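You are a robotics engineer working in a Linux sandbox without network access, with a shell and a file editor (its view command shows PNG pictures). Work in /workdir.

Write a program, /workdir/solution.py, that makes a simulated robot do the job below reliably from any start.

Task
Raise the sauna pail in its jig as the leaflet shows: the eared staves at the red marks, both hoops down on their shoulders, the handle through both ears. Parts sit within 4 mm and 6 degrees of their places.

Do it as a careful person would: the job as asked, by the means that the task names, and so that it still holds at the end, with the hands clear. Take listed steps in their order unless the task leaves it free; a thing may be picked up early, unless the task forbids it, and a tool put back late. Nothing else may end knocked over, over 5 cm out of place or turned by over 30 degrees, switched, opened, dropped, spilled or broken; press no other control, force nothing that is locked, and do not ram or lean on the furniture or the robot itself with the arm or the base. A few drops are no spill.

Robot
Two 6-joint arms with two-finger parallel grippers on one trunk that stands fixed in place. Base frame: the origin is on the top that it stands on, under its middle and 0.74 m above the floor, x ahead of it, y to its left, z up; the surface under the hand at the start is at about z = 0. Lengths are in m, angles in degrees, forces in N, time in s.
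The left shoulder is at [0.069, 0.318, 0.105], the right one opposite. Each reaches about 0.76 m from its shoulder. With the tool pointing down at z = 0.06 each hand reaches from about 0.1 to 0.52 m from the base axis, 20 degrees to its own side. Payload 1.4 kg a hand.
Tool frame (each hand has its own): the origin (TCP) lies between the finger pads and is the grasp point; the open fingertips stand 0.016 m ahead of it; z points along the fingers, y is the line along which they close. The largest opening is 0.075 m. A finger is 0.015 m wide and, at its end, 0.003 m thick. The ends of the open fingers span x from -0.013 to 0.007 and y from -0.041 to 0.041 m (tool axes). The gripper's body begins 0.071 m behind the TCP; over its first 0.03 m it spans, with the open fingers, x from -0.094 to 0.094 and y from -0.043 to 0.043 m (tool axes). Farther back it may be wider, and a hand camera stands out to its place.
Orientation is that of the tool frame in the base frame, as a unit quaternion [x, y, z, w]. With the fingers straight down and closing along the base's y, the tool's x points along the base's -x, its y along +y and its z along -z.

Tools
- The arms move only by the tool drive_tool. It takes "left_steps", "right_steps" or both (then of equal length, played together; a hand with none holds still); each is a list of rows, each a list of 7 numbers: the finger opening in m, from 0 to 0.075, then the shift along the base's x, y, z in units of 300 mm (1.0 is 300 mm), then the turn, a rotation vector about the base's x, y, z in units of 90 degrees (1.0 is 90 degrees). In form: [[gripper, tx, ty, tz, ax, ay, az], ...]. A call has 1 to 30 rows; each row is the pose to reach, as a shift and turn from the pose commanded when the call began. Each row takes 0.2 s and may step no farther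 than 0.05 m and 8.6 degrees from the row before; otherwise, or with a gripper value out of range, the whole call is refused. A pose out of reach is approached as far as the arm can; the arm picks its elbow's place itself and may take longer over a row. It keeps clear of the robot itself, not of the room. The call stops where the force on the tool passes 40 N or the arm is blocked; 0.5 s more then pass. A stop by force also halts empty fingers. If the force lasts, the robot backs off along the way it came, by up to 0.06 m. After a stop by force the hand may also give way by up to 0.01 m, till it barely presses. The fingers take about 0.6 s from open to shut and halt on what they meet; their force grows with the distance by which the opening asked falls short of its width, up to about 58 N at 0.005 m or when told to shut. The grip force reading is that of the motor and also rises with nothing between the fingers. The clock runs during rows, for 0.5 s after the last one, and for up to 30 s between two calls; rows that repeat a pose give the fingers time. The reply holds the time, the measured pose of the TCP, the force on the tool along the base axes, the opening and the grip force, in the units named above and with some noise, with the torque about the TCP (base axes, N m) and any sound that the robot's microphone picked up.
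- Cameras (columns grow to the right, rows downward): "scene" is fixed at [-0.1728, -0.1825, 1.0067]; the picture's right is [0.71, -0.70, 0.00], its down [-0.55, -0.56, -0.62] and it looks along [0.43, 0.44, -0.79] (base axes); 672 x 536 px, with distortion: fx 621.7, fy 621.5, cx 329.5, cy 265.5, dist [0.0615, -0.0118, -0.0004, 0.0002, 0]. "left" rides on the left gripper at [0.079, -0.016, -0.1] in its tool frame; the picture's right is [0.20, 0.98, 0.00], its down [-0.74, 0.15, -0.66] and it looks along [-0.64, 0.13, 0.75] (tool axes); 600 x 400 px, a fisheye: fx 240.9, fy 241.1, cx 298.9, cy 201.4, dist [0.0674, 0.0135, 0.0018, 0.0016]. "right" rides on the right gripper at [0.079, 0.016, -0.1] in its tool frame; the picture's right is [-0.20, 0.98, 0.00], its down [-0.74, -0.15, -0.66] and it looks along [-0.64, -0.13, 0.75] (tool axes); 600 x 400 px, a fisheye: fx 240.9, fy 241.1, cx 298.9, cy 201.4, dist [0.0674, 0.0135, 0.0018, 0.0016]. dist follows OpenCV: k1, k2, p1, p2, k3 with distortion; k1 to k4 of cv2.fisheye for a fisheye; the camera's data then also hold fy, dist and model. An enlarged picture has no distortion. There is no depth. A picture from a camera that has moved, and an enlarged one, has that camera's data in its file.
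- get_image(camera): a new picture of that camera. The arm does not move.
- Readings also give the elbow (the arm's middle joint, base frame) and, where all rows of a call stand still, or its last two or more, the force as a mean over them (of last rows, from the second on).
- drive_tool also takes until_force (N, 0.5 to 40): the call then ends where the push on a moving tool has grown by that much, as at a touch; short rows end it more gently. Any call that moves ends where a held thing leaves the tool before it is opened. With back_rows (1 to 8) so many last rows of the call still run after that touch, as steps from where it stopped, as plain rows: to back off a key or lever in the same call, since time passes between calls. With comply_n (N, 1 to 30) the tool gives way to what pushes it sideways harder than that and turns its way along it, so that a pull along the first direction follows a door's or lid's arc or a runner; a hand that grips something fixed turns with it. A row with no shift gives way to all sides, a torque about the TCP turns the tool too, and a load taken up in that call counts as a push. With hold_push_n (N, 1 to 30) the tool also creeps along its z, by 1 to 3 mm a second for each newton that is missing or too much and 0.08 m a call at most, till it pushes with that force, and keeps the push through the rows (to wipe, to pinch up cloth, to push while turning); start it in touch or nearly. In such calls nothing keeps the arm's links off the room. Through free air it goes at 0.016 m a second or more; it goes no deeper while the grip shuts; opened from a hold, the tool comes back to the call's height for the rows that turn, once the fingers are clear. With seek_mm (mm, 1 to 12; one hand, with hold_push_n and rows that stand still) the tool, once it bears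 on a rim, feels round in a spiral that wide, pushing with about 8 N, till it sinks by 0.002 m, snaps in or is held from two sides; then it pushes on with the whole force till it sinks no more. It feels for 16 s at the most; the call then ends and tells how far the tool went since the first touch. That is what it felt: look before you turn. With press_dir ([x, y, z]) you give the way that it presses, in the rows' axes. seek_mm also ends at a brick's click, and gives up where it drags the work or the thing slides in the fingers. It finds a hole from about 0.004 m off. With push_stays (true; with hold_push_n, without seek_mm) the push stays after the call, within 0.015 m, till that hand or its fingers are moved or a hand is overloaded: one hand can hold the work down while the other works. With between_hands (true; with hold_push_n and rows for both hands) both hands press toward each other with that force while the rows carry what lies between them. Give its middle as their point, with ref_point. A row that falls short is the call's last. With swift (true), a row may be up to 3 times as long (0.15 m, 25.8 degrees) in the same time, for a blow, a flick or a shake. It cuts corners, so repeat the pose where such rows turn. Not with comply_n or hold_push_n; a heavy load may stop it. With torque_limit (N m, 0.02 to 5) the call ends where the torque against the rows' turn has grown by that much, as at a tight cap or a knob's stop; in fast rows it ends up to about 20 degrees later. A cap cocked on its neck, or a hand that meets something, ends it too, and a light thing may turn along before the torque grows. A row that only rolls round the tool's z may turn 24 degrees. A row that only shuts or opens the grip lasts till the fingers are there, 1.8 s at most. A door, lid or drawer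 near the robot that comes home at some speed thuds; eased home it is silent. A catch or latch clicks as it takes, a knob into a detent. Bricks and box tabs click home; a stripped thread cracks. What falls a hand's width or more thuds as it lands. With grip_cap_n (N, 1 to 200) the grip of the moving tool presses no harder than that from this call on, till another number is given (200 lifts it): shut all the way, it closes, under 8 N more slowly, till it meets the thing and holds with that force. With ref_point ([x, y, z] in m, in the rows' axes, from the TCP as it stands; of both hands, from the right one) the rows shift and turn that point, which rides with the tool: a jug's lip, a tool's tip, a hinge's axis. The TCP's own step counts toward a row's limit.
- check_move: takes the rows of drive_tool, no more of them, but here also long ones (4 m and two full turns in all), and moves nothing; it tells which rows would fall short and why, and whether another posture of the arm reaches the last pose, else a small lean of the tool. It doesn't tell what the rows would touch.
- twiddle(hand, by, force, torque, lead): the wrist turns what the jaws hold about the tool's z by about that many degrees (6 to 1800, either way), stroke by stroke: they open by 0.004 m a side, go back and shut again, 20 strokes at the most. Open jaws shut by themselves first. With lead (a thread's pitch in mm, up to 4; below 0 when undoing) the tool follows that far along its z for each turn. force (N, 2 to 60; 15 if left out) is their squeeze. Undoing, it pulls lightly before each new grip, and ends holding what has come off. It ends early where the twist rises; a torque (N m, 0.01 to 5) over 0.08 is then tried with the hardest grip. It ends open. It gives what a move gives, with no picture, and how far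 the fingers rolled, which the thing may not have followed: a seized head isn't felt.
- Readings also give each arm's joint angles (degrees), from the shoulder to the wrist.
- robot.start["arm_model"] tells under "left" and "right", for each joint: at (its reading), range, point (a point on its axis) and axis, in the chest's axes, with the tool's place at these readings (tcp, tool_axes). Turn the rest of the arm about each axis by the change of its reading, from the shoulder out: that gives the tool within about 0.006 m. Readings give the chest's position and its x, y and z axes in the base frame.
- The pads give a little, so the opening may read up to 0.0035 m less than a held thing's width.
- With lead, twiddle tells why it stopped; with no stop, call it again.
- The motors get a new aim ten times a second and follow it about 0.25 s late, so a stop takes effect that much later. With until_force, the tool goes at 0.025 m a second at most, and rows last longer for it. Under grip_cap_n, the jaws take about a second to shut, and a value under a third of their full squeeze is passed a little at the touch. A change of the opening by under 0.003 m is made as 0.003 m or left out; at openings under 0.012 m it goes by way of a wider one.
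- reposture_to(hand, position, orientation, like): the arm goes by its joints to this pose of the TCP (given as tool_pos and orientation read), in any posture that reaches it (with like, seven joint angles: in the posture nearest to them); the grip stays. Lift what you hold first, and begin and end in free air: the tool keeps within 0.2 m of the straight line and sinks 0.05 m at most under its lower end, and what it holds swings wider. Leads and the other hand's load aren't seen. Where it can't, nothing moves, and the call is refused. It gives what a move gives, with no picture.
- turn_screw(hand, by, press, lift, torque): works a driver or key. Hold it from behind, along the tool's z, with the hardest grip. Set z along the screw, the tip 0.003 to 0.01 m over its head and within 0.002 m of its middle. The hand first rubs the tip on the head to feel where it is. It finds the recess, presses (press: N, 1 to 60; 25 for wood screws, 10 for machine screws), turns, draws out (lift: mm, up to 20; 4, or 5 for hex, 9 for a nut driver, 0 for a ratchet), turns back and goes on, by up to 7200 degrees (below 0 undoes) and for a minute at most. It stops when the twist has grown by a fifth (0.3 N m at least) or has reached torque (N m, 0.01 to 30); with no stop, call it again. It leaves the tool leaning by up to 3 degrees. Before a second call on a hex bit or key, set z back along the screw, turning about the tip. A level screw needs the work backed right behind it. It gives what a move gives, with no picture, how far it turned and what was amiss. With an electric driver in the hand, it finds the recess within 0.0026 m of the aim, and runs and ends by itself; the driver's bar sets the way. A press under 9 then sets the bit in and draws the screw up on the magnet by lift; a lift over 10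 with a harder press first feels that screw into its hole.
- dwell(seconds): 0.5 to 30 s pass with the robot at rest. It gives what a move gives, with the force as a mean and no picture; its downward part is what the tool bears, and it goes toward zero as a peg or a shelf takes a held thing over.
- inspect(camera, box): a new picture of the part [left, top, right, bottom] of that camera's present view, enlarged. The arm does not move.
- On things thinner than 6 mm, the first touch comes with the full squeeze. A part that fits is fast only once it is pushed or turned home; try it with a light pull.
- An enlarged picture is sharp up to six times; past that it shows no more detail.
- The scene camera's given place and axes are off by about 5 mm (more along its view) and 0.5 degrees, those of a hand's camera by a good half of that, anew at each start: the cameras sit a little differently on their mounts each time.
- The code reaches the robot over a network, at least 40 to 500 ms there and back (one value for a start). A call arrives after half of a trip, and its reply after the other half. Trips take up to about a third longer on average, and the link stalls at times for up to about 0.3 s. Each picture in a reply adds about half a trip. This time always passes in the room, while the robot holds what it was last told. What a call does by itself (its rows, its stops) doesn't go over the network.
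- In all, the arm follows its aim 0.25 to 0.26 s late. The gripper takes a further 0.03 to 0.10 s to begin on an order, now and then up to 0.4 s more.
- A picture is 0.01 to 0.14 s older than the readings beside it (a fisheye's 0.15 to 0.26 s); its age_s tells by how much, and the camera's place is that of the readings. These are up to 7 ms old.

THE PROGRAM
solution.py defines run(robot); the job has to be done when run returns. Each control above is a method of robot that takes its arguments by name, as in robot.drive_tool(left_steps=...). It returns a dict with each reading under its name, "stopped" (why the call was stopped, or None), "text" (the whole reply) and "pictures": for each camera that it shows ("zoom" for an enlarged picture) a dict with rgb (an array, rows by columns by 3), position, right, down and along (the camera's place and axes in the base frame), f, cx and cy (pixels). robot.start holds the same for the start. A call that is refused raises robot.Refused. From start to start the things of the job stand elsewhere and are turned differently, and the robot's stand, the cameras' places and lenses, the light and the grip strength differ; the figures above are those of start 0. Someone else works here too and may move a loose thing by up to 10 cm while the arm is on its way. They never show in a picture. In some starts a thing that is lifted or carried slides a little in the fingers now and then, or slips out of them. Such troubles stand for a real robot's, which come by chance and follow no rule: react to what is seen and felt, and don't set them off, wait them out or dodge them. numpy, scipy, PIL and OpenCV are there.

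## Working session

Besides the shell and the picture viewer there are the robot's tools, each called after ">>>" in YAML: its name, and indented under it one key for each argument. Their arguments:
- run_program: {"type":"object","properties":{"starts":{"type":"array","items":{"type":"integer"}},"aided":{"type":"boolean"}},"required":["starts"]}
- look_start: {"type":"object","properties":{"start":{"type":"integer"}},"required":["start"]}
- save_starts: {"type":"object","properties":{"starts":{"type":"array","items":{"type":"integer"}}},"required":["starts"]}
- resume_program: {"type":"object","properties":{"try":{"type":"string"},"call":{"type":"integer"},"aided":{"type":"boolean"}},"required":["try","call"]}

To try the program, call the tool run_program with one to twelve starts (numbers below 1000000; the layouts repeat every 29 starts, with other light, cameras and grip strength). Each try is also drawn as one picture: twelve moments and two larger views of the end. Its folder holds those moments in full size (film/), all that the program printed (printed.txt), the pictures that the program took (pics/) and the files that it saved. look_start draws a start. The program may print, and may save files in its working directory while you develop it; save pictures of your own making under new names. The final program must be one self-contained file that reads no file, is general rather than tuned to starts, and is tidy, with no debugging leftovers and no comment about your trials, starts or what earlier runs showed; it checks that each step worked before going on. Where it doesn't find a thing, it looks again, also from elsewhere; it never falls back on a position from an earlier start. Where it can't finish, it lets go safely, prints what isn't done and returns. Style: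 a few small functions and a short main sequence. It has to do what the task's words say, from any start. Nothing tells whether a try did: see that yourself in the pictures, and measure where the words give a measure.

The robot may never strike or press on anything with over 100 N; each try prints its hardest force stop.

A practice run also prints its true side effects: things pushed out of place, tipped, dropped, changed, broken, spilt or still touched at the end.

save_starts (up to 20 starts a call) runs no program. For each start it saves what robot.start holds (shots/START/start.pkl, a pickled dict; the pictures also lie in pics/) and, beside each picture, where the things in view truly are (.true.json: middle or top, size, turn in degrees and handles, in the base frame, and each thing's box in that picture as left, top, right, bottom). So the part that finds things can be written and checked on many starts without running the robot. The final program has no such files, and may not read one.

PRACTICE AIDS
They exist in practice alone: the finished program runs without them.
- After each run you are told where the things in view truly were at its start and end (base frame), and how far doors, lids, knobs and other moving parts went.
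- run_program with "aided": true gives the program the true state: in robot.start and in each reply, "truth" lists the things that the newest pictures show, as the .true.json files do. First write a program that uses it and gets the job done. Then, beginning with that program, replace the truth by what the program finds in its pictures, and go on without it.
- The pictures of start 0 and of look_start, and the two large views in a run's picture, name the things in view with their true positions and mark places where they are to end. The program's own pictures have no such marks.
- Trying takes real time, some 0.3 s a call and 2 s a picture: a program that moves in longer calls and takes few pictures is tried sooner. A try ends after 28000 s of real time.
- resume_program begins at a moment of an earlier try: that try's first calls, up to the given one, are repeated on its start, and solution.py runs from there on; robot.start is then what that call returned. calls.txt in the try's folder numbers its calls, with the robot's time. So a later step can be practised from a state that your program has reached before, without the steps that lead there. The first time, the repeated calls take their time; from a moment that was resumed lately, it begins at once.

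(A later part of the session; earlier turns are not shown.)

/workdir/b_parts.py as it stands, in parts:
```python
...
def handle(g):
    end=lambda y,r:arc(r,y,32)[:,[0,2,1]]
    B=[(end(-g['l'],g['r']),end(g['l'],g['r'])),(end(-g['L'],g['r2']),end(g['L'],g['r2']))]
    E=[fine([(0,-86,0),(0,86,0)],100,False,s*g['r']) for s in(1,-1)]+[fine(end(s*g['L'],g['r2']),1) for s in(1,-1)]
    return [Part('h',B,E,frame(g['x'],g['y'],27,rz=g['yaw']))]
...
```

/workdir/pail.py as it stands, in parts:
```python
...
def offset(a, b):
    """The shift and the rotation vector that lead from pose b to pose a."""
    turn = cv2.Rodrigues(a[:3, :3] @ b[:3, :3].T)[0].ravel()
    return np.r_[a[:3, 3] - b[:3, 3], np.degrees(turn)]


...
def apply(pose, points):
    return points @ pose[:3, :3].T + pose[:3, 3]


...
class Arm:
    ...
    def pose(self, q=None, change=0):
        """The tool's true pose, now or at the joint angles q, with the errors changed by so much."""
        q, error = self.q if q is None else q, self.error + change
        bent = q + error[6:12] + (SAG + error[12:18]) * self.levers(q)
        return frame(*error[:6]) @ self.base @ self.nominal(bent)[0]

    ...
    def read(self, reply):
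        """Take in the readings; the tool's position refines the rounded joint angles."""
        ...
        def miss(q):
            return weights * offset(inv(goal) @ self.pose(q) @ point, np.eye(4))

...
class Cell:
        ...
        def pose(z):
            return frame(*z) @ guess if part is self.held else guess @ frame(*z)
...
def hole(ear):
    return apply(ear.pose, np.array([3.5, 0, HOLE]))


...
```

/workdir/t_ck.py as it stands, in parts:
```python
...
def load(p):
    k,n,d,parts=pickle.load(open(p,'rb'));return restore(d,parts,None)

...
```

>>> run_program:
  starts: [31,51,38,44,45,47,49,50,52,53]

```text
start 31: the program ran to its end; ended at 1111 s after 651 calls; force stops 0; side effects: none; picture: runs/036_start31/film.png
truly, at the start (base frame, m): pail bottom middle [0.479, 0.657, 0.025], turned -120.0 degrees; plain stave middle [0.226, 0.52, 0.069], turned -90.0 degrees; plain stave middle [0.278, 0.52, 0.069], turned -90.0 degrees; plain stave middle [0.33, 0.52, 0.069], turned -90.0 degrees; plain stave middle [0.382, 0.52, 0.069], turned -90.0 degrees; eared stave middle [0.434, 0.52, 0.1], turned -90.0 degrees; plain stave middle [0.226, 0.18, 0.069], turned -90.0 degrees; plain stave middle [0.278, 0.18, 0.069], turned -90.0 degrees; plain stave middle [0.33, 0.18, 0.069], turned -90.0 degrees; plain stave middle [0.382, 0.18, 0.069], turned -90.0 degrees; eared stave middle [0.434, 0.18, 0.1], turned -90.0 degrees; broad hoop middle [0.27, 0.708, 0.011], turned -96.0 degrees; narrow hoop middle [0.183, 0.006, 0.007], turned -83.0 degrees; pail handle middle [0.44, 0.025, 0.027], turned -90.0 degrees; new leather middle [0.3, -0.365, 0.008], turned -90.0 degrees; new leather middle [0.25, -0.44, 0.008], turned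 -90.0 degrees
truly, at the end (base frame, m): pail bottom middle [0.3, 0.35, 0.047], turned -126.0 degrees; plain stave middle [0.257, 0.41, 0.075], turned -144.0 degrees; plain stave middle [0.344, 0.409, 0.075], turned 144.0 degrees; plain stave middle [0.23, 0.373, 0.075], turned -109.0 degrees; plain stave middle [0.37, 0.372, 0.075], turned 108.0 degrees; eared stave middle [0.301, 0.424, 0.106], turned 179.0 degrees; plain stave middle [0.231, 0.327, 0.075], turned -72.0 degrees; plain stave middle [0.257, 0.29, 0.075], turned -36.0 degrees; plain stave middle [0.344, 0.291, 0.075], turned 36.0 degrees; plain stave middle [0.37, 0.327, 0.075], turned 72.0 degrees; eared stave middle [0.301, 0.276, 0.106], turned 1.0 degrees; broad hoop middle [0.3, 0.35, 0.055], turned -99.0 degrees; narrow hoop middle [0.3, 0.35, 0.111], turned 17.0 degrees; pail handle middle [0.301, 0.35, 0.179], turned -90.0 degrees; new leather middle [0.3, -0.365, 0.008], turned -90.0 degrees; new leather middle [0.25, -0.44, 0.008], turned -90.0 degrees
   SLID at call 63 eared stave [ 1.47 -0.    4.   -0.16 -1.83  0.03]
   SLID at call 98 eared stave [ 4.38 -0.06  3.43  0.34 -2.72 -0.18]
== end: call 651, 2482s cpu 144 0:0 1:1 2:16 3:46 4:81 5:117 6:147 7:182 8:214 9:247 10:279 11:308 12:339 13:368 14:447 15:449 16:515 17:517 18:621

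start 51: the program ran to its end; ended at 976 s after 664 calls; force stops 0; side effects: none; picture: runs/036_start51/film.png
truly, at the start (base frame, m): pail bottom middle [0.46, 0.689, 0.025], turned -68.0 degrees; plain stave middle [0.226, 0.52, 0.069], turned -90.0 degrees; plain stave middle [0.278, 0.52, 0.069], turned -90.0 degrees; plain stave middle [0.33, 0.52, 0.069], turned -90.0 degrees; plain stave middle [0.382, 0.52, 0.069], turned -90.0 degrees; eared stave middle [0.434, 0.52, 0.1], turned -90.0 degrees; plain stave middle [0.226, 0.18, 0.069], turned -90.0 degrees; plain stave middle [0.278, 0.18, 0.069], turned -90.0 degrees; plain stave middle [0.33, 0.18, 0.069], turned -90.0 degrees; plain stave middle [0.382, 0.18, 0.069], turned -90.0 degrees; eared stave middle [0.434, 0.18, 0.1], turned -90.0 degrees; broad hoop middle [0.223, 0.709, 0.011], turned -91.0 degrees; narrow hoop middle [0.284, 0.026, 0.007], turned -98.0 degrees; pail handle middle [0.44, 0.025, 0.027], turned -90.0 degrees; new leather middle [0.3, -0.365, 0.008], turned -90.0 degrees; new leather middle [0.25, -0.44, 0.008], turned -90.0 degrees
truly, at the end (base frame, m): pail bottom middle [0.3, 0.35, 0.047], turned -126.0 degrees; plain stave middle [0.258, 0.41, 0.075], turned -145.0 degrees; plain stave middle [0.345, 0.408, 0.075], turned 144.0 degrees; plain stave middle [0.231, 0.373, 0.075], turned -108.0 degrees; plain stave middle [0.37, 0.371, 0.075], turned 108.0 degrees; eared stave middle [0.301, 0.424, 0.106], turned -180.0 degrees; plain stave middle [0.23, 0.327, 0.075], turned -72.0 degrees; plain stave middle [0.257, 0.291, 0.075], turned -36.0 degrees; plain stave middle [0.343, 0.29, 0.075], turned 36.0 degrees; plain stave middle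 [0.37, 0.326, 0.075], turned 72.0 degrees; eared stave middle [0.3, 0.276, 0.106], turned 1.0 degrees; broad hoop middle [0.3, 0.35, 0.055], turned -109.0 degrees; narrow hoop middle [0.3, 0.35, 0.111], turned -73.0 degrees; pail handle middle [0.301, 0.349, 0.179], turned -90.0 degrees; new leather middle [0.3, -0.365, 0.008], turned -90.0 degrees; new leather middle [0.25, -0.44, 0.008], turned -90.0 degrees
   SLID at call 31 bottom [ 1.1  -0.82 -3.7   0.86 -2.75  1.11]
   SLID at call 358 plain stave [-0.2   0.03  0.42 -0.43 -0.75  0.01]
   SLID at call 550 handle [-1.07  1.64  1.17 -0.11 -1.71 -0.06]
== end: call 664, 2121s cpu 138 0:0 1:1 2:16 3:45 4:82 5:115 6:149 7:186 8:219 9:254 10:284 11:314 12:343 13:376 14:455 15:457 16:522 17:524 18:628

start 38: the program ran to its end; ended at 995 s after 668 calls; force stops 0; side effects: none; picture: runs/036_start38/film.png
truly, at the start (base frame, m): pail bottom middle [0.378, 0.733, 0.025], turned -97.0 degrees; plain stave middle [0.226, 0.52, 0.069], turned -90.0 degrees; plain stave middle [0.278, 0.52, 0.069], turned -90.0 degrees; plain stave middle [0.33, 0.52, 0.069], turned -90.0 degrees; plain stave middle [0.382, 0.52, 0.069], turned -90.0 degrees; eared stave middle [0.434, 0.52, 0.1], turned -90.0 degrees; plain stave middle [0.226, 0.18, 0.069], turned -90.0 degrees; plain stave middle [0.278, 0.18, 0.069], turned -90.0 degrees; plain stave middle [0.33, 0.18, 0.069], turned -90.0 degrees; plain stave middle [0.382, 0.18, 0.069], turned -90.0 degrees; eared stave middle [0.434, 0.18, 0.1], turned -90.0 degrees; broad hoop middle [0.185, 0.671, 0.011], turned -79.0 degrees; narrow hoop middle [0.278, 0.021, 0.007], turned -99.0 degrees; pail handle middle [0.44, 0.025, 0.027], turned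 -90.0 degrees; new leather middle [0.3, -0.365, 0.008], turned -90.0 degrees; new leather middle [0.25, -0.44, 0.008], turned -90.0 degrees
truly, at the end (base frame, m): pail bottom middle [0.3, 0.35, 0.047], turned -162.0 degrees; plain stave middle [0.258, 0.41, 0.075], turned -144.0 degrees; plain stave middle [0.344, 0.409, 0.075], turned 144.0 degrees; plain stave middle [0.231, 0.373, 0.075], turned -109.0 degrees; plain stave middle [0.37, 0.373, 0.075], turned 108.0 degrees; eared stave middle [0.301, 0.424, 0.106], turned -180.0 degrees; plain stave middle [0.231, 0.327, 0.075], turned -72.0 degrees; plain stave middle [0.257, 0.29, 0.075], turned -36.0 degrees; plain stave middle [0.345, 0.291, 0.075], turned 37.0 degrees; plain stave middle [0.371, 0.328, 0.075], turned 73.0 degrees; eared stave middle [0.301, 0.278, 0.106], turned 0.0 degrees; broad hoop middle [0.301, 0.35, 0.055], turned -36.0 degrees; narrow hoop middle [0.301, 0.35, 0.111], turned -29.0 degrees; pail handle middle [0.302, 0.347, 0.179], turned -90.0 degrees; new leather middle [0.3, -0.365, 0.008], turned -90.0 degrees; new leather middle [0.25, -0.44, 0.008], turned -90.0 degrees
   TROUBLE at call 488: the way is blocked
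Trouble: the way is blocked
== end: call 668, 2203s cpu 139 0:0 1:1 2:16 3:51 4:82 5:116 6:151 7:188 8:221 9:257 10:293 11:327 12:361 13:401 14:476 15:478 16:568 17:570 18:666

start 44: the program ran to its end; ended at 994 s after 669 calls; force stops 0; side effects: none; picture: runs/036_start44/film.png
truly, at the start (base frame, m): pail bottom middle [0.453, 0.68, 0.025], turned -91.0 degrees; plain stave middle [0.226, 0.52, 0.069], turned -90.0 degrees; plain stave middle [0.278, 0.52, 0.069], turned -90.0 degrees; plain stave middle [0.33, 0.52, 0.069], turned -90.0 degrees; plain stave middle [0.382, 0.52, 0.069], turned -90.0 degrees; eared stave middle [0.434, 0.52, 0.1], turned -90.0 degrees; plain stave middle [0.226, 0.18, 0.069], turned -90.0 degrees; plain stave middle [0.278, 0.18, 0.069], turned -90.0 degrees; plain stave middle [0.33, 0.18, 0.069], turned -90.0 degrees; plain stave middle [0.382, 0.18, 0.069], turned -90.0 degrees; eared stave middle [0.434, 0.18, 0.1], turned -90.0 degrees; broad hoop middle [0.225, 0.665, 0.011], turned -79.0 degrees; narrow hoop middle [0.276, -0.011, 0.007], turned -79.0 degrees; pail handle middle [0.44, 0.025, 0.027], turned -90.0 degrees; new leather middle [0.3, -0.365, 0.008], turned -90.0 degrees; new leather middle [0.25, -0.44, 0.008], turned -90.0 degrees
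truly, at the end (base frame, m): pail bottom middle [0.3, 0.35, 0.047], turned -90.0 degrees; plain stave middle [0.258, 0.41, 0.075], turned -144.0 degrees; plain stave middle [0.344, 0.409, 0.075], turned 144.0 degrees; plain stave middle [0.23, 0.373, 0.075], turned -109.0 degrees; plain stave middle [0.37, 0.372, 0.075], turned 108.0 degrees; eared stave middle [0.301, 0.424, 0.106], turned 180.0 degrees; plain stave middle [0.23, 0.326, 0.075], turned -71.0 degrees; plain stave middle [0.257, 0.29, 0.075], turned -35.0 degrees; plain stave middle [0.343, 0.291, 0.075], turned 36.0 degrees; plain stave middle [0.37, 0.327, 0.075], turned 72.0 degrees; eared stave middle [0.3, 0.276, 0.106], turned 1.0 degrees; broad hoop middle [0.3, 0.35, 0.055], turned -98.0 degrees; narrow hoop middle [0.3, 0.35, 0.111], turned -38.0 degrees; pail handle middle [0.301, 0.349, 0.179], turned -91.0 degrees; new leather middle [0.3, -0.365, 0.008], turned -90.0 degrees; new leather middle [0.25, -0.44, 0.008], turned -90.0 degrees
   SLID at call 169 plain stave [-2.16 -0.68  2.84 -0.41  1.99  0.03]
== end: call 669, 2157s cpu 140 0:0 1:1 2:16 3:47 4:88 5:124 6:156 7:190 8:224 9:263 10:299 11:334 12:366 13:399 14:475 15:477 16:541 17:543 18:636

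start 45: the simulator could not run this start; take another

start 47: the program ran to its end; ended at 1072 s after 643 calls; force stops 0; side effects: none; picture: runs/036_start47/film.png
truly, at the start (base frame, m): pail bottom middle [0.437, 0.678, 0.025], turned -83.0 degrees; plain stave middle [0.226, 0.52, 0.069], turned -90.0 degrees; plain stave middle [0.278, 0.52, 0.069], turned -90.0 degrees; plain stave middle [0.33, 0.52, 0.069], turned -90.0 degrees; plain stave middle [0.382, 0.52, 0.069], turned -90.0 degrees; eared stave middle [0.434, 0.52, 0.1], turned -90.0 degrees; plain stave middle [0.226, 0.18, 0.069], turned -90.0 degrees; plain stave middle [0.278, 0.18, 0.069], turned -90.0 degrees; plain stave middle [0.33, 0.18, 0.069], turned -90.0 degrees; plain stave middle [0.382, 0.18, 0.069], turned -90.0 degrees; eared stave middle [0.434, 0.18, 0.1], turned -90.0 degrees; broad hoop middle [0.231, 0.695, 0.011], turned -103.0 degrees; narrow hoop middle [0.18, 0.013, 0.007], turned -63.0 degrees; pail handle middle [0.44, 0.025, 0.027], turned -90.0 degrees; new leather middle [0.3, -0.365, 0.008], turned -90.0 degrees; new leather middle [0.25, -0.44, 0.008], turned -90.0 degrees
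truly, at the end (base frame, m): pail bottom middle [0.3, 0.35, 0.047], turned -126.0 degrees; plain stave middle [0.258, 0.41, 0.075], turned -144.0 degrees; plain stave middle [0.344, 0.409, 0.075], turned 144.0 degrees; plain stave middle [0.23, 0.374, 0.075], turned -109.0 degrees; plain stave middle [0.37, 0.372, 0.075], turned 108.0 degrees; eared stave middle [0.301, 0.423, 0.106], turned 180.0 degrees; plain stave middle [0.23, 0.328, 0.075], turned -73.0 degrees; plain stave middle [0.256, 0.291, 0.075], turned -36.0 degrees; plain stave middle [0.344, 0.291, 0.075], turned 36.0 degrees; plain stave middle [0.37, 0.327, 0.075], turned 72.0 degrees; eared stave middle [0.3, 0.279, 0.106], turned 0.0 degrees; broad hoop middle [0.3, 0.35, 0.055], turned -62.0 degrees; narrow hoop middle [0.3, 0.35, 0.111], turned 52.0 degrees; pail handle middle [0.3, 0.348, 0.179], turned -91.0 degrees; new leather middle [0.3, -0.365, 0.008], turned -90.0 degrees; new leather middle [0.25, -0.44, 0.008], turned -90.0 degrees
Trouble: the narrow hoop is not where it was
== end: call 643, 2370s cpu 143 0:0 1:1 2:16 3:45 4:87 5:127 6:161 7:197 8:231 9:266 10:300 11:329 12:358 13:388 14:466 15:468 16:545 17:547 18:641

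start 49: the program ran to its end; ended at 1095 s after 668 calls; force stops 0; side effects: none; picture: runs/036_start49/film.png
truly, at the start (base frame, m): pail bottom middle [0.525, 0.664, 0.025], turned -75.0 degrees; plain stave middle [0.226, 0.52, 0.069], turned -90.0 degrees; plain stave middle [0.278, 0.52, 0.069], turned -90.0 degrees; plain stave middle [0.33, 0.52, 0.069], turned -90.0 degrees; plain stave middle [0.382, 0.52, 0.069], turned -90.0 degrees; eared stave middle [0.434, 0.52, 0.1], turned -90.0 degrees; plain stave middle [0.226, 0.18, 0.069], turned -90.0 degrees; plain stave middle [0.278, 0.18, 0.069], turned -90.0 degrees; plain stave middle [0.33, 0.18, 0.069], turned -90.0 degrees; plain stave middle [0.382, 0.18, 0.069], turned -90.0 degrees; eared stave middle [0.434, 0.18, 0.1], turned -90.0 degrees; broad hoop middle [0.226, 0.686, 0.011], turned -84.0 degrees; narrow hoop middle [0.289, -0.012, 0.007], turned -100.0 degrees; pail handle middle [0.44, 0.025, 0.027], turned -90.0 degrees; new leather middle [0.3, -0.365, 0.008], turned -90.0 degrees; new leather middle [0.25, -0.44, 0.008], turned -90.0 degrees
truly, at the end (base frame, m): pail bottom middle [0.3, 0.35, 0.047], turned -126.0 degrees; plain stave middle [0.257, 0.41, 0.075], turned -144.0 degrees; plain stave middle [0.344, 0.409, 0.075], turned 144.0 degrees; plain stave middle [0.23, 0.373, 0.075], turned -109.0 degrees; plain stave middle [0.37, 0.372, 0.075], turned 109.0 degrees; eared stave middle [0.301, 0.424, 0.106], turned 180.0 degrees; plain stave middle [0.23, 0.327, 0.075], turned -72.0 degrees; plain stave middle [0.256, 0.291, 0.075], turned -36.0 degrees; plain stave middle [0.343, 0.29, 0.075], turned 35.0 degrees; plain stave middle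 [0.37, 0.327, 0.075], turned 72.0 degrees; eared stave middle [0.299, 0.276, 0.106], turned -1.0 degrees; broad hoop middle [0.3, 0.35, 0.055], turned -105.0 degrees; narrow hoop middle [0.3, 0.35, 0.111], turned -69.0 degrees; pail handle middle [0.301, 0.349, 0.179], turned -90.0 degrees; new leather middle [0.3, -0.365, 0.008], turned -90.0 degrees; new leather middle [0.25, -0.44, 0.008], turned -90.0 degrees
   SLID at call 457 broad hoop [ 0.65  0.    1.14  0.21  1.01 -0.45]
Trouble: the narrow hoop is not where it was
== end: call 668, 2279s cpu 131 0:0 1:1 2:16 3:47 4:84 5:121 6:156 7:188 8:219 9:256 10:289 11:318 12:352 13:387 14:462 15:464 16:534 17:536 18:632

start 50: the program ran to its end; ended at 1093 s after 664 calls; force stops 0; side effects: none; picture: runs/036_start50/film.png
truly, at the start (base frame, m): pail bottom middle [0.43, 0.723, 0.025], turned -112.0 degrees; plain stave middle [0.226, 0.52, 0.069], turned -90.0 degrees; plain stave middle [0.278, 0.52, 0.069], turned -90.0 degrees; plain stave middle [0.33, 0.52, 0.069], turned -90.0 degrees; plain stave middle [0.382, 0.52, 0.069], turned -90.0 degrees; eared stave middle [0.434, 0.519, 0.1], turned -90.0 degrees; plain stave middle [0.226, 0.18, 0.069], turned -90.0 degrees; plain stave middle [0.278, 0.18, 0.069], turned -90.0 degrees; plain stave middle [0.33, 0.18, 0.069], turned -90.0 degrees; plain stave middle [0.382, 0.18, 0.069], turned -90.0 degrees; eared stave middle [0.434, 0.18, 0.1], turned -90.0 degrees; broad hoop middle [0.202, 0.695, 0.011], turned -97.0 degrees; narrow hoop middle [0.3, 0.0, 0.007], turned -93.0 degrees; pail handle middle [0.44, 0.025, 0.027], turned -90.0 degrees; new leather middle [0.3, -0.365, 0.008], turned -90.0 degrees; new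 leather middle [0.25, -0.44, 0.008], turned -90.0 degrees
truly, at the end (base frame, m): pail bottom middle [0.3, 0.35, 0.047], turned -126.0 degrees; plain stave middle [0.257, 0.41, 0.075], turned -144.0 degrees; plain stave middle [0.344, 0.409, 0.075], turned 144.0 degrees; plain stave middle [0.23, 0.373, 0.075], turned -108.0 degrees; plain stave middle [0.37, 0.372, 0.075], turned 108.0 degrees; eared stave middle [0.301, 0.423, 0.106], turned 179.0 degrees; plain stave middle [0.23, 0.327, 0.075], turned -72.0 degrees; plain stave middle [0.257, 0.29, 0.075], turned -35.0 degrees; plain stave middle [0.343, 0.291, 0.075], turned 36.0 degrees; plain stave middle [0.37, 0.327, 0.075], turned 72.0 degrees; eared stave middle [0.3, 0.275, 0.106], turned 0.0 degrees; broad hoop middle [0.3, 0.35, 0.055], turned -135.0 degrees; narrow hoop middle [0.3, 0.349, 0.111], turned -68.0 degrees; pail handle middle [0.3, 0.35, 0.179], turned -90.0 degrees; new leather middle [0.3, -0.365, 0.008], turned -90.0 degrees; new leather middle [0.25, -0.44, 0.008], turned -90.0 degrees
   SLID at call 29 bottom [ 6.11 -0.06  9.59 -1.27 -1.25 -0.27]
   SLID at call 428 broad hoop [ 1.22 -0.06  2.07 -0.74 -1.22  0.84]
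   TROUBLE at call 460: the way is blocked
Trouble: the way is blocked
   SLID at call 549 handle [-4.22  0.97  1.61 -0.11 -1.56  0.32]
== end: call 664, 2314s cpu 144 0:0 1:1 2:16 3:48 4:85 5:119 6:152 7:184 8:215 9:251 10:283 11:312 12:341 13:375 14:449 15:451 16:531 17:533 18:633

start 52: the program ran to its end; ended at 1040 s after 687 calls; force stops 0; side effects: none; picture: runs/036_start52/film.png
truly, at the start (base frame, m): pail bottom middle [0.481, 0.684, 0.025], turned -79.0 degrees; plain stave middle [0.226, 0.52, 0.069], turned -90.0 degrees; plain stave middle [0.278, 0.52, 0.069], turned -90.0 degrees; plain stave middle [0.33, 0.52, 0.069], turned -90.0 degrees; plain stave middle [0.382, 0.52, 0.069], turned -90.0 degrees; eared stave middle [0.434, 0.52, 0.1], turned -89.0 degrees; plain stave middle [0.226, 0.18, 0.069], turned -90.0 degrees; plain stave middle [0.278, 0.18, 0.069], turned -90.0 degrees; plain stave middle [0.33, 0.18, 0.069], turned -90.0 degrees; plain stave middle [0.382, 0.18, 0.069], turned -90.0 degrees; eared stave middle [0.434, 0.18, 0.1], turned -90.0 degrees; broad hoop middle [0.266, 0.684, 0.011], turned -102.0 degrees; narrow hoop middle [0.305, -0.015, 0.007], turned -97.0 degrees; pail handle middle [0.44, 0.025, 0.027], turned -90.0 degrees; new leather middle [0.3, -0.365, 0.008], turned -90.0 degrees; new leather middle [0.25, -0.44, 0.008], turned -90.0 degrees
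truly, at the end (base frame, m): pail bottom middle [0.3, 0.35, 0.047], turned -126.0 degrees; plain stave middle [0.257, 0.409, 0.075], turned -144.0 degrees; plain stave middle [0.343, 0.409, 0.075], turned 145.0 degrees; plain stave middle [0.23, 0.372, 0.075], turned -108.0 degrees; plain stave middle [0.37, 0.373, 0.075], turned 109.0 degrees; eared stave middle [0.3, 0.423, 0.106], turned -180.0 degrees; plain stave middle [0.231, 0.327, 0.075], turned -72.0 degrees; plain stave middle [0.257, 0.29, 0.075], turned -36.0 degrees; plain stave middle [0.345, 0.291, 0.075], turned 37.0 degrees; plain stave middle [0.371, 0.328, 0.075], turned 73.0 degrees; eared stave middle [0.301, 0.275, 0.106], turned 1.0 degrees; broad hoop middle [0.3, 0.35, 0.055], turned -104.0 degrees; narrow hoop middle [0.3, 0.349, 0.111], turned -56.0 degrees; pail handle middle [0.301, 0.35, 0.179], turned -90.0 degrees; new leather middle [0.3, -0.365, 0.008], turned -90.0 degrees; new leather middle [0.25, -0.44, 0.008], turned -90.0 degrees
== end: call 687, 2265s cpu 138 0:0 1:1 2:16 3:47 4:82 5:122 6:152 7:185 8:223 9:262 10:295 11:337 12:368 13:398 14:481 15:483 16:548 17:550 18:652

start 53: the program ran to its end; ended at 1086 s after 714 calls; force stops 0; side effects: none; picture: runs/036_start53/film.png
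truly, at the start (base frame, m): pail bottom middle [0.526, 0.674, 0.025], turned -87.0 degrees; plain stave middle [0.226, 0.52, 0.069], turned -90.0 degrees; plain stave middle [0.278, 0.52, 0.069], turned -90.0 degrees; plain stave middle [0.33, 0.52, 0.069], turned -90.0 degrees; plain stave middle [0.382, 0.52, 0.069], turned -90.0 degrees; eared stave middle [0.434, 0.52, 0.1], turned -90.0 degrees; plain stave middle [0.226, 0.18, 0.069], turned -90.0 degrees; plain stave middle [0.278, 0.18, 0.069], turned -90.0 degrees; plain stave middle [0.33, 0.18, 0.069], turned -90.0 degrees; plain stave middle [0.382, 0.18, 0.069], turned -90.0 degrees; eared stave middle [0.434, 0.18, 0.1], turned -90.0 degrees; broad hoop middle [0.282, 0.658, 0.011], turned -94.0 degrees; narrow hoop middle [0.275, -0.008, 0.007], turned -95.0 degrees; pail handle middle [0.44, 0.025, 0.027], turned -90.0 degrees; new leather middle [0.3, -0.365, 0.008], turned -90.0 degrees; new leather middle [0.25, -0.44, 0.008], turned -90.0 degrees
truly, at the end (base frame, m): pail bottom middle [0.301, 0.35, 0.047], turned -162.0 degrees; plain stave middle [0.258, 0.41, 0.075], turned -144.0 degrees; plain stave middle [0.344, 0.409, 0.075], turned 144.0 degrees; plain stave middle [0.23, 0.373, 0.075], turned -109.0 degrees; plain stave middle [0.37, 0.372, 0.075], turned 108.0 degrees; eared stave middle [0.301, 0.424, 0.106], turned 179.0 degrees; plain stave middle [0.231, 0.327, 0.075], turned -72.0 degrees; plain stave middle [0.257, 0.29, 0.075], turned -36.0 degrees; plain stave middle [0.344, 0.291, 0.075], turned 36.0 degrees; plain stave middle [0.37, 0.327, 0.075], turned 72.0 degrees; eared stave middle [0.301, 0.275, 0.106], turned 0.0 degrees; broad hoop middle [0.3, 0.35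, 0.055], turned -83.0 degrees; narrow hoop middle [0.301, 0.35, 0.111], turned 66.0 degrees; pail handle middle [0.301, 0.348, 0.179], turned -90.0 degrees; new leather middle [0.3, -0.365, 0.008], turned -90.0 degrees; new leather middle [0.25, -0.44, 0.008], turned -90.0 degrees
   SLID at call 74 eared stave [ 4.8  -0.04  5.78  0.05 -2.25  0.05]
   SLID at call 117 eared stave [-0.36  0.18 -2.69 -0.07 -0.58  0.03]
   SLID at call 123 eared stave [ 0.98 -0.04  2.13  0.49  0.27 -0.14]
   !! 482 stopped in row 7 (left hand): the held thing left the tool; the commanded pose is now the measured one []
   TROUBLE at call 482: the narrow hoop slipped out of the fingers
Trouble: the narrow hoop slipped out of the fingers
== end: call 714, 2445s cpu 161 0:0 1:1 2:16 3:54 4:88 5:130 6:159 7:188 8:225 9:257 10:291 11:324 12:354 13:389 14:469 15:471 16:561 17:563 18:658
```

```bash
cd /workdir; cat t_ck.py | head -30; ls runs/036_start38; for r in runs/036_start*; do [ -f $r/log.txt ] && { echo $r; awk '/^== 18/,/^== end/' $r/log.txt | grep -vE "route|settle|jig" | tail -4 | cut -c1-120; }; done
```

```text
import sys,pickle
import solution as S
from solution import *
def load(p):
    k,n,d,parts=pickle.load(open(p,'rb'));return restore(d,parts,None)

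import types
S.REC=types.SimpleNamespace(n=0); S.CFG.update(keep=0,overlay=0)
calls.txt
ck00.pkl
ck01.pkl
ck02.pkl
ck03.pkl
ck04.pkl
ck05.pkl
ck06.pkl
ck07.pkl
ck08.pkl
ck09.pkl
ck10.pkl
ck11.pkl
ck12.pkl
ck13.pkl
ck14.pkl
ck15.pkl
ck16.pkl
ck17.pkl
ck18.pkl
ck19.pkl
film
film.png
log.txt
ov
pics
printed.txt
servo.pkl
snap.pkl
solution.py
runs/036_start31
   [651] handle 0.70 n99 [ 0.44  0.32  0.28 -0.37 -0.    0.14]
   [651] handle 0.78 n100 [ 0.66 -2.24  0.27 -0.46 -0.    0.01]
   [651] handle 0.74 n99 [ 0.86 -4.71  0.18 -0.53 -0.   -0.14]
== end: call 651, 2482s cpu 144 0:0 1:1 2:16 3:46 4:81 5:117 6:147 7:182 8:214 9:247 10:279 11:308 12:339 13:368 14:447 
runs/036_start38
   [668] handle 0.75 n100 [ 1.47 -0.58 -0.19 -0.51 -0.   -0.4 ]
   [668] handle 0.71 n101 [ 1.46 -3.35 -0.1  -0.49 -0.   -0.45]
   [668] handle 0.23 n103 [ 0.31  0.11  0.26 -0.11 -0.    0.04]
== end: call 668, 2203s cpu 139 0:0 1:1 2:16 3:51 4:82 5:116 6:151 7:188 8:221 9:257 10:293 11:327 12:361 13:401 14:476 
runs/036_start44
   [669] handle 0.76 n99 [ 0.7  -0.53 -0.44 -0.21 -0.   -0.4 ]
   [669] handle 0.76 n100 [ 0.67 -3.34 -0.44 -0.22 -0.   -0.46]
   [669] handle 0.52 n101 [-1.14 -4.67  0.38  0.3  -0.    0.33]
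== end: call 669, 2157s cpu 140 0:0 1:1 2:16 3:47 4:88 5:124 6:156 7:190 8:224 9:263 10:299 11:334 12:366 13:399 14:475 
runs/036_start47
   [643] handle 0.71 n101 [ 0.2  -0.62 -0.63 -0.25 -0.   -0.18]
   [643] handle 0.72 n101 [ 0.09 -3.45 -0.66 -0.24 -0.   -0.25]
   [643] handle 0.72 n101 [-0.01 -6.34 -0.67 -0.25 -0.   -0.3 ]
== end: call 643, 2370s cpu 143 0:0 1:1 2:16 3:45 4:87 5:127 6:161 7:197 8:231 9:266 10:300 11:329 12:358 13:388 14:466 
runs/036_start49
   [668] handle 0.76 n100 [ 0.71 -0.27 -0.22 -0.34 -0.   -0.17]
   [668] handle 0.79 n100 [ 0.64 -3.14 -0.24 -0.36 -0.   -0.23]
   [668] handle 0.41 n102 [ 0.13 -0.09  0.04 -0.15  0.    0.07]
== end: call 668, 2279s cpu 131 0:0 1:1 2:16 3:47 4:84 5:121 6:156 7:188 8:219 9:256 10:289 11:318 12:352 13:387 14:462 
runs/036_start50
   [664] handle 0.80 n100 [ 0.36  0.6  -0.84 -0.25 -0.   -0.29]
   [664] handle 0.80 n100 [ 0.31 -2.29 -0.85 -0.27  0.   -0.35]
   [664] handle 0.56 n101 [-0.31 -2.2  -0.62 -0.02 -0.   -0.14]
== end: call 664, 2314s cpu 144 0:0 1:1 2:16 3:48 4:85 5:119 6:152 7:184 8:215 9:251 10:283 11:312 12:341 13:375 14:449 
runs/036_start51
   [664] handle 0.56 n101 [-0.92 -2.33  0.11  0.09 -0.    0.34]
   [664] handle 0.74 n101 [ 0.13 -3.31 -0.16 -0.17 -0.   -0.1 ]
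   [664] handle 0.52 n102 [-0.27  2.15 -0.15  0.15 -0.    0.03]
== end: call 664, 2121s cpu 138 0:0 1:1 2:16 3:45 4:82 5:115 6:149 7:186 8:219 9:254 10:284 11:314 12:343 13:376 14:455 
runs/036_start52
   [687] handle 0.67 n100 [ 0.14 -0.58 -0.12 -0.16  0.   -0.07]
   [687] handle 0.71 n100 [ 0.7  -2.47 -0.37 -0.28  0.   -0.38]
   [687] handle 0.38 n101 [-0.2   0.9  -0.4  -0.05 -0.   -0.01]
== end: call 687, 2265s cpu 138 0:0 1:1 2:16 3:47 4:82 5:122 6:152 7:185 8:223 9:262 10:295 11:337 12:368 13:398 14:481 
runs/036_start53
   [714] handle 0.78 n101 [ 0.33 -1.23 -0.42 -0.3  -0.   -0.14]
   [714] handle 0.78 n101 [ 0.23 -4.15 -0.41 -0.31 -0.   -0.2 ]
   [714] handle 0.81 n101 [ 0.18 -7.01 -0.42 -0.33 -0.   -0.27]
== end: call 714, 2445s cpu 161 0:0 1:1 2:16 3:54 4:88 5:130 6:159 7:188 8:225 9:257 10:291 11:324 12:354 13:389 14:469 
```

```bash
cd /workdir; cat > t_end.py <<'E'
from t_ck import *
import glob
for f in sorted(glob.glob(f'runs/{sys.argv[1]}_start*/ck19.pkl')):
    c=load(f); h=apply(c.handle.pose,np.array([0,90,0.]))
    ears=[apply(c.ears[s].pose,np.array([7.4,0,94.])) for s in (1,-1)]
    n=open(f.replace('ck19.pkl','log.txt')).read().split('== 18')[1].count('route')
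    print(f.split('/')[1],'handle',h,'ears',ears[0][:2],ears[1][:2],'holes',hole(c.ears[1])[:2],hole(c.ears[-1])[:2],'routes',n)
E
python3 t_end.py 036; python3 t_end.py 035
```

```text
036_start31 handle [  0.35  -0.25 180.1 ] ears [ 0.58 74.03] [ -0.84 -74.32] holes [ 0.78 69.23] [ -1.4  -71.02] routes 3
036_start38 handle [  1.99  -1.63 179.55] ears [ 1.06 73.95] [ -1.08 -71.41] holes [ 1.43 69.88] [ -1.48 -65.9 ] routes 1
036_start44 handle [  1.2   -1.55 179.72] ears [ 0.46 73.92] [ -0.64 -73.57] holes [ 0.7  70.35] [ -0.92 -69.83] routes 3
036_start47 handle [  1.72  -1.46 179.53] ears [ 1.33 73.22] [  0.49 -71.18] holes [ 1.82 69.16] [  0.69 -65.65] routes 1
036_start49 handle [  0.62  -1.16 179.7 ] ears [ 0.62 74.46] [ -1.05 -73.58] holes [ 0.75 70.73] [ -1.44 -69.97] routes 3
036_start50 handle [  1.35  -0.29 179.27] ears [ 0.27 73.65] [  0.41 -74.75] holes [ 0.53 69.09] [  0.46 -72.09] routes 3
036_start51 handle [  0.38  -1.32 180.07] ears [ 1.19 73.99] [ -1.01 -74.4 ] holes [ 1.76 70.44] [ -1.52 -70.39] routes 3
036_start52 handle [  1.68  -0.47 179.76] ears [-0.11 73.11] [  0.48 -75.61] holes [ 0.09 68.79] [  0.69 -71.85] routes 3
036_start53 handle [  1.35  -2.01 179.61] ears [ 1.14 73.85] [  0.29 -74.42] holes [ 1.26 69.15] [  0.25 -71.64] routes 5
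035_start31 handle [  1.06  -0.6  179.41] ears [ 0.06 74.22] [  0.97 -74.12] holes [-0.04 69.66] [  1.25 -70.91] routes 9
035_start32 handle [  0.97  -0.61 179.47] ears [-0.   74.02] [  0.08 -74.2 ] holes [ 0.04 69.76] [  0.15 -70.93] routes 3
035_start35 handle [  1.28  -1.46 179.38] ears [ 0.67 74.37] [  0.67 -74.22] holes [ 0.7 70.1] [  0.85 -70.58] routes 5
035_start40 handle [  1.11  -0.74 179.32] ears [ 0.04 74.17] [  1.01 -74.24] holes [ 0.29 70.65] [  1.4  -70.42] routes 3
035_start41 handle [  0.56  -0.44 179.91] ears [ 0.6  74.71] [ -1.31 -74.07] holes [ 0.98 71.01] [ -1.92 -70.04] routes 3
035_start43 handle [  1.86  -1.41 179.74] ears [ 0.73 74.13] [  0.66 -74.09] holes [ 1.06 70.01] [  0.81 -70.38] routes 3
035_start51 handle [  0.04  -0.87 179.79] ears [ 0.15 74.48] [ -1.84 -73.76] holes [ 0.46 71.17] [ -2.57 -69.9 ] routes 3
```

```bash
cd /workdir; for s in 38 50 53; do echo == $s; awk '/^== 15/,/^== 16/' runs/036_start$s/log.txt | head -32 | cut -c1-130; done; cat t_sv3.py
```

```text
== 38
== 15 the narrow hoop: call 478, 1641s
   route 31 rows 0.1s
   [482] jig 0.79 n608 [ 0.5  -0.23  0.65 -0.23 -0.06  0.09]
   [482] narrow hoop 0.88 n300 [ 0.79 -0.42  0.62 -0.2   0.22 -0.  ]
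   [482] narrow hoop 0.88 n300 [ 0.   -0.03 -0.01 -0.01  0.01 -0.  ]
   settle 1.65 in 1
   TROUBLE at call 488: the way is blocked
   route 15 rows 0.7s
   [496] jig 0.79 n425 [-0.2  -0.28 -0.4  -0.02  0.09  0.01]
   [496] narrow hoop 0.88 n313 [-0.52 -2.59 -0.01 -0.03  0.12 -0.  ]
   [496] narrow hoop 0.88 n313 [-0.   -0.01 -0.   -0.    0.01 -0.  ]
   settle 2.67 in 0
   settle 0.56 in 4
   [502] jig 0.73 n400 [-0.14  0.26 -0.16  0.04  0.11  0.01]
   [502] narrow hoop 0.85 n307 [ 0.06  0.12  0.23  0.05 -0.03  0.  ]
   [502] narrow hoop 0.84 n307 [-0.01  0.01  0.    0.    0.    0.  ]
   near True [ 1.05  0.13  0.57 -0.01  0.22 -0.  ] 6 6
   width 2.2
   [504] jig 0.70 n410 [ 0.06  0.14  0.14  0.01  0.02 -0.02]
   [506] jig 0.80 n475 [-0.22  0.07  0.05  0.05  0.01 -0.04]
   [506] narrow hoop 0.88 n302 [ 0.09 -0.03  0.07  0.52  0.05  0.12]
   [506] narrow hoop 0.88 n302 [ 0.49 -0.07 -0.2   0.31  0.07 -0.17]
   [506] narrow hoop 0.88 n302 [-3.08  0.03 -5.    0.31  0.06 -0.18]
   [506] narrow hoop 0.52 n313 [ 1.88  0.01  1.28  0.3   0.12 -0.14]
   route 39 rows 1.5s
   [510] jig 0.92 n181 [ 0.03  0.24  0.09  0.1  -0.02  0.05]
   [510] narrow hoop 0.90 n303 [ 0.15 -0.15  0.15  0.64  0.07  0.02]
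   [510] narrow hoop 0.92 n301 [ 0.52 -0.17 -0.1   0.43  0.07 -0.26]
   [510] narrow hoop 0.91 n303 [-3.27  0.28 -4.69  0.3   0.07 -0.44]
   [510] narrow hoop 0.46 n312 [ 2.48  0.64  1.43  0.36 -0.15 -0.43]
   settle 0.28 in 7
   [522] jig 0.92 n170 [ 0.02  0.03  0.29  0.04 -0.12 -0.  ]
== 50
== 15 the narrow hoop: call 451, 1672s
   route 36 rows 0.2s
   [455] jig 0.87 n580 [ 0.07 -0.14 -0.14 -0.03 -0.02 -0.  ]
   [455] narrow hoop 0.83 n342 [ 0.13 -0.01  0.88  0.03  0.09  0.  ]
   [455] narrow hoop 0.84 n342 [-0.    0.    0.    0.    0.01  0.  ]
   settle 2.72 in 0
   TROUBLE at call 460: the way is blocked
   route 1 rows 0.0s
   [468] jig 0.87 n578 [-0.06 -0.28 -0.23 -0.07  0.02 -0.  ]
   [468] narrow hoop 0.82 n326 [ 0.   -0.05 -0.    0.01  0.    0.  ]
   [468] narrow hoop 0.81 n326 [ 0.  0.  0. -0.  0.  0.]
   settle 1.20 in 0
   settle 0.67 in 4
   [474] jig 0.67 n539 [-0.09  0.04  0.05  0.02  0.02 -0.07]
   [474] narrow hoop 0.86 n320 [-0.1   0.11  0.08 -0.08  0.02  0.  ]
   [474] narrow hoop 0.87 n320 [-0.01 -0.01 -0.   -0.    0.    0.  ]
   near True [-0.56  0.14 -0.39  0.02  0.09  0.01] 6 6
   width 1.9
   [476] jig 0.71 n511 [-0.13  0.26  0.1   0.09 -0.   -0.09]
   [478] jig 0.86 n578 [ 0.17  0.26 -0.24 -0.01  0.08  0.14]
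   [478] narrow hoop 0.75 n320 [ 0.08 -0.09  0.09  0.97 -0.08 -1.08]
   [478] narrow hoop 0.74 n319 [ 0.08 -0.12  0.13  0.97 -0.1  -1.11]
   [478] narrow hoop 0.75 n319 [-3.53  0.1  -4.63  0.93 -0.1  -1.17]
   [478] narrow hoop 0.53 n335 [ 1.34 -0.09  1.87  0.93 -0.04 -1.1 ]
   route 41 rows 1.7s
   [482] jig 0.93 n183 [-0.12 -0.03  0.04  0.   -0.02  0.01]
   [482] narrow hoop 0.89 n319 [ 0.15 -0.2   0.19  1.02 -0.03 -1.16]
   [482] narrow hoop 0.89 n319 [ 0.11 -0.22  0.26  1.04 -0.04 -1.16]
   [482] narrow hoop 0.90 n319 [-3.64  0.41 -4.31  0.87 -0.05 -1.38]
   [482] narrow hoop 0.49 n330 [ 1.66 -0.03  2.42  0.94 -0.49 -1.18]
   settle 0.49 in 3
   [490] jig 0.98 n172 [-0.02 -0.09  0.15 -0.   -0.05 -0.03]
== 53
== 15 the narrow hoop: call 471, 1685s
   route 34 rows 0.2s
   [475] jig 0.89 n602 [ 0.25 -0.49 -0.25 -0.01  0.08 -0.05]
   [475] narrow hoop 0.89 n350 [-0.51 -1.05  0.72 -0.08  0.12 -0.  ]
   [475] narrow hoop 0.89 n350 [ 0.   -0.01  0.   -0.01  0.01 -0.  ]
   settle 1.68 in 1
   settle 1.05 in 1
   [479] jig 0.74 n556 [ 0.08 -0.2  -0.25  0.   -0.09 -0.04]
   [479] narrow hoop 0.84 n320 [ 0.07  0.66  0.32  0.21 -0.05  0.  ]
   [479] narrow hoop 0.83 n320 [ 0.01  0.03  0.    0.01 -0.    0.  ]
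   near True [ 0.54 -0.06  1.3  -0.01 -0.33 -0.29] 6 6
   width 2.0
   [481] jig 0.74 n567 [-0.02  0.55 -0.43  0.2  -0.04 -0.06]
   !! 482 stopped in row 7 (left hand): the held thing left the tool; the commanded pose is now the measured one []
   TROUBLE at call 482: the narrow hoop slipped out of the fingers
   route 67 rows 1.7s
   [487] jig 1.00 n129 [ 0.1  -0.22  0.46  0.01 -0.19  0.04]
   [488] jig 0.92 n897 [-0.    0.    3.05 -0.01 -0.01  0.01]
   [488] narrow hoop 0.82 n371 [-0.71  0.07 -0.86 -0.3   0.19  0.  ]
   [488] narrow hoop 0.57 n371 [-2.42  7.74  0.36  0.37 -0.2  -0.  ]
   [488] narrow hoop 0.34 n246 [-1.24  0.01  0.01 -0.   -0.07 -0.  ]
   route 55 rows 2.2s
   [492] narrow hoop 0.85 n309 [ 0.35 -1.81 -0.23  0.12 -0.25 -0.  ]
   [492] narrow hoop 0.86 n309 [-0.   -0.01 -0.   -0.    0.   -0.  ]
   settle 1.63 in 1
   settle 1.05 in 1
   [496] narrow hoop 0.88 n317 [ 0.06  0.22  0.8   0.08 -0.13  0.  ]
   [496] narrow hoop 0.88 n317 [ 0. -0. -0. -0. -0.  0.]
   near True [-0.39  0.5   0.6   0.06 -0.06 -0.19] 6 6
   width 2.0
   [500] narrow hoop 0.94 n318 [-0.28  0.15 -0.31 -0.07 -0.07 -0.64]
   [500] narrow hoop 0.94 n320 [-0.6   0.2  -0.11  0.11 -0.07 -0.39]
from t_pic import *
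run=sys.argv[1]; lo,hi=map(int,sys.argv[2:4])
sv=pickle.load(open(f'runs/{run}/servo.pkl','rb'))
for e in sv:
    if lo<=e['n']<=hi:
        print(e['n'],len(e['path']),'want',e['path'][-1]-e['q0'],'did',e['m']-e['m0'],'aim-m0',e['aims'][-1]-e['m0'],'aim-m',e['aims'][-1]-e['m'],'lead',e['lead'][:,1:4].T.ravel())
```

```bash
cd /workdir; cat > t_pk.py <<'E'
from t_ck import *
run=sys.argv[1]; k,lo,hi=map(int,sys.argv[2:5])
c=load(f'runs/{run}/ck{k:02d}.pkl'); piece=c.hoops[1] if k==15 else c.hoops[0]
print('hoop',piece.pose[:3,3])
sv=pickle.load(open(f'runs/{run}/servo.pkl','rb'))
for e in sv:
    if lo<=e['n']<=hi:
        P=c.arm.pose(e['q']); G=c.arm.pose(e['path'][-1])
        print(e['n'],len(e['path']),'goal',G[:3,3],'miss(tool axes)',offset(inv(G)@P,np.eye(4)),'dq',e['q']-e['path'][-1],'F',e['force'])
print(e['q'])
E
python3 t_pk.py 036_start38 15 480 502;  python3 t_pk.py 036_start50 15 453 474
```

```text
hoop [ -21.13 -330.57   -0.78]
481 31 goal [ -46.75 -258.14   42.82] miss(tool axes) [-3.14 -6.76  0.94  1.7  -0.01 -1.44] dq [-0.59 -0.35  0.25 -2.29 -0.7  -0.41] F [0.  0.8 1.4]
483 1 goal [ -46.97 -256.94   42.83] miss(tool axes) [-0.59 -0.    1.19 -0.    0.42 -0.49] dq [-0.52  0.02  0.01 -0.23 -0.5  -0.03] F [-1.2  2.6 -0.2]
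484 5 goal [ -47.08 -256.93   17.56] miss(tool axes) [-11.65  -9.26  -7.     1.57  -1.78  -1.32] dq [ 0.21 -0.97 -1.52  0.03  1.21  0.03] F [-2.2  1.4  8.4]
485 1 goal [ -47.27 -256.71   17.83] miss(tool axes) [-11.22  -9.25  -6.57   1.51  -1.7   -1.17] dq [ 0.2  -0.83 -1.55  0.01  1.15 -0.07] F [-4.2 -1.3 11.7]
486 1 goal [ -47.24 -256.71   17.84] miss(tool axes) [-11.05  -9.03  -6.43   1.49  -1.73  -1.28] dq [ 0.21 -0.85 -1.46 -0.02  1.19  0.07] F [-4.  -1.6 12.6]
487 1 goal [ -47.25 -256.73   17.81] miss(tool axes) [-11.05  -8.96  -6.21   1.56  -1.67  -1.28] dq [ 0.13 -0.91 -1.36 -0.18  1.08 -0.07] F [-4.4 -3.2 14.9]
488 1 goal [ -47.34 -256.78   17.85] miss(tool axes) [-11.14  -8.63  -6.01   1.58  -1.55  -1.28] dq [ 0.   -0.98 -1.3  -0.25  0.94 -0.21] F [-2.1 -0.3 14.3]
489 1 goal [ -41.65 -262.05   32.65] miss(tool axes) [-0.59 -0.78  0.23 -0.16  0.77 -0.32] dq [-0.52  0.28 -0.58  0.43 -0.8  -0.01] F [-0.4  0.6 -1.9]
490 1 goal [ -43.04 -260.24   35.85] miss(tool axes) [-0.22 -1.45 -0.45  0.06  0.11  0.02] dq [ 0.03  0.21 -0.37  0.15 -0.12 -0.  ] F [ 1.   0.6 -1.9]
491 1 goal [ -44.42 -258.44   39.05] miss(tool axes) [ 0.47  0.47 -0.82  0.04  0.26  0.03] dq [-0.   -0.18  0.01  0.23 -0.26  0.  ] F [-0.5 -0.6 -1.7]
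492 1 goal [ -45.81 -256.63   42.25] miss(tool axes) [-0.6   1.73 -0.2  -0.14  0.55 -0.18] dq [-0.49 -0.28 -0.01  0.35 -0.58 -0.19] F [-0.5  0.3 -0.9]
495 15 goal [  -7.4  -254.02   42.58] miss(tool axes) [-0.37 -1.2   1.83  0.49 -0.65 -0.5 ] dq [-0.07 -0.09  0.73 -1.51 -0.2   0.17] F [ 1.5 -2.9  0.1]
497 4 goal [  -4.82 -254.87   17.97] miss(tool axes) [ 2.06  0.85  0.42 -0.25  0.5   0.28] dq [ 0.01  0.24 -0.06  0.41  0.01 -0.08] F [-4.5  1.5  9.9]
498 1 goal [  -4.86 -254.92   18.  ] miss(tool axes) [-3.97 -2.52  0.99  0.48 -0.9  -0.45] dq [ 0.    0.1  -0.04 -1.15 -0.04  0.1 ] F [ 1.1 -0.6  0.2]
499 1 goal [  -4.92 -254.99   18.04] miss(tool axes) [-1.53 -0.97  0.47  0.19 -0.39 -0.21] dq [ 0.    0.03  0.03 -0.52  0.    0.06] F [ 1.3 -1.9 -0.4]
500 1 goal [  -4.77 -254.92   17.88] miss(tool axes) [-0.86 -0.66  0.45  0.13 -0.21 -0.08] dq [ 0.    0.07  0.01 -0.34 -0.02  0.  ] F [ 0.9 -1.   0.5]
501 1 goal [  -4.86 -254.92   17.99] miss(tool axes) [0.49 0.01 0.15 0.01 0.11 0.03] dq [ 0.    0.05  0.01  0.03 -0.05  0.  ] F [ 1.4 -1.2 -0.9]
[ -6.26 -41.75 102.82  79.85  95.08 -11.55]
hoop [   1.11 -351.1    -0.78]
454 36 goal [ -42.39 -287.74   42.77] miss(tool axes) [ 0.65 -1.83 -0.66  0.35  0.36 -0.52] dq [-0.02 -0.09 -0.03 -0.37 -0.33  0.22] F [-1.5  2.1  0.3]
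456 5 goal [ -42.53 -287.43   18.69] miss(tool axes) [-6.76 -7.38 -9.27  1.99 -1.07 -0.97] dq [ 0.57 -1.23 -1.02  0.28  1.21  0.23] F [-2.7 -1.5  9.4]
457 1 goal [ -42.74 -287.3    18.94] miss(tool axes) [-6.38 -7.33 -8.87  2.11 -0.96 -0.88] dq [ 0.53 -1.3  -0.83 -0.03  1.11  0.  ] F [-3.3 -0.8 10. ]
458 1 goal [ -42.72 -287.31   18.93] miss(tool axes) [-6.23 -7.12 -8.88  2.07 -0.95 -0.91] dq [ 0.55 -1.3  -0.81  0.02  1.1   0.09] F [-2.8 -1.5 10.5]
459 1 goal [ -42.73 -287.31   18.91] miss(tool axes) [-6.22 -7.12 -8.83  2.07 -0.91 -0.85] dq [ 0.53 -1.3  -0.81 -0.    1.06  0.  ] F [-2.6 -2.  13.3]
460 1 goal [ -42.73 -287.31   18.91] miss(tool axes) [-5.9  -7.04 -8.6   2.01 -0.87 -0.81] dq [ 0.53 -1.23 -0.82  0.01  1.02 -0.  ] F [-4.7 -0.9 14.7]
461 1 goal [ -40.38 -292.75   32.71] miss(tool axes) [-1.32 -0.25  2.26 -0.32  0.66 -0.77] dq [-0.81  0.01  0.03 -0.33 -0.67 -0.04] F [ 0.7  0.2 -1.5]
462 1 goal [ -41.01 -291.76   36.1 ] miss(tool axes) [-0.71 -1.39  0.41 -0.07  0.29 -0.41] dq [-0.32  0.15 -0.3  -0.04 -0.29  0.04] F [ 0.6 -0.2 -0.9]
463 1 goal [ -41.64 -290.78   39.5 ] miss(tool axes) [ 2.43  0.73 -1.16  0.01  0.28  0.41] dq [ 0.35  0.01  0.04  0.17 -0.3  -0.  ] F [-0.2  1.  -1.5]
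464 1 goal [ -42.27 -289.79   42.9 ] miss(tool axes) [ 0.58  1.41  1.87 -0.28  0.15 -0.07] dq [-0.19  0.04  0.37 -0.21 -0.16  0.02] F [-0.3 -0.2 -1.8]
467 1 goal [ -42.54 -287.4    43.68] miss(tool axes) [ 0.07 -0.14  0.16 -0.19  0.39 -0.43] dq [-0.22  0.05 -0.12  0.11 -0.39  0.27] F [ 0.   0.1 -1.2]
469 5 goal [ -42.4  -287.09   19.03] miss(tool axes) [ 1.78 -1.11  1.9   0.04 -0.49  0.01] dq [ 0.3   0.58  0.06 -0.42  0.48  0.37] F [-1.8 -0.6  6.2]
470 1 goal [ -42.42 -287.07   19.02] miss(tool axes) [ 0.28  0.1   1.51 -0.3   0.08 -0.19] dq [-0.18  0.3  -0.05 -0.01 -0.1   0.19] F [-0.1 -2.3 -1.1]
471 1 goal [ -42.3  -287.18   19.  ] miss(tool axes) [-0.53 -1.52 -0.09  0.26  0.03 -0.42] dq [-0.09 -0.06 -0.03 -0.3  -0.    0.11] F [ 1.4 -2.6 -0.3]
472 1 goal [ -42.41 -287.1    19.05] miss(tool axes) [ 1.39 -0.15  1.87 -0.19 -0.08  0.11] dq [ 0.03  0.46  0.03 -0.23  0.06  0.07] F [0.9 0.9 2.6]
473 1 goal [ -42.4  -287.06   19.03] miss(tool axes) [-0.47  0.08 -0.45  0.03 -0.03 -0.02] dq [ 0.   -0.11 -0.02  0.09  0.04 -0.  ] F [ 0.3 -1.1 -0.5]
[ -3.7  -42.65 102.07  79.3   98.32  -8.94]
```

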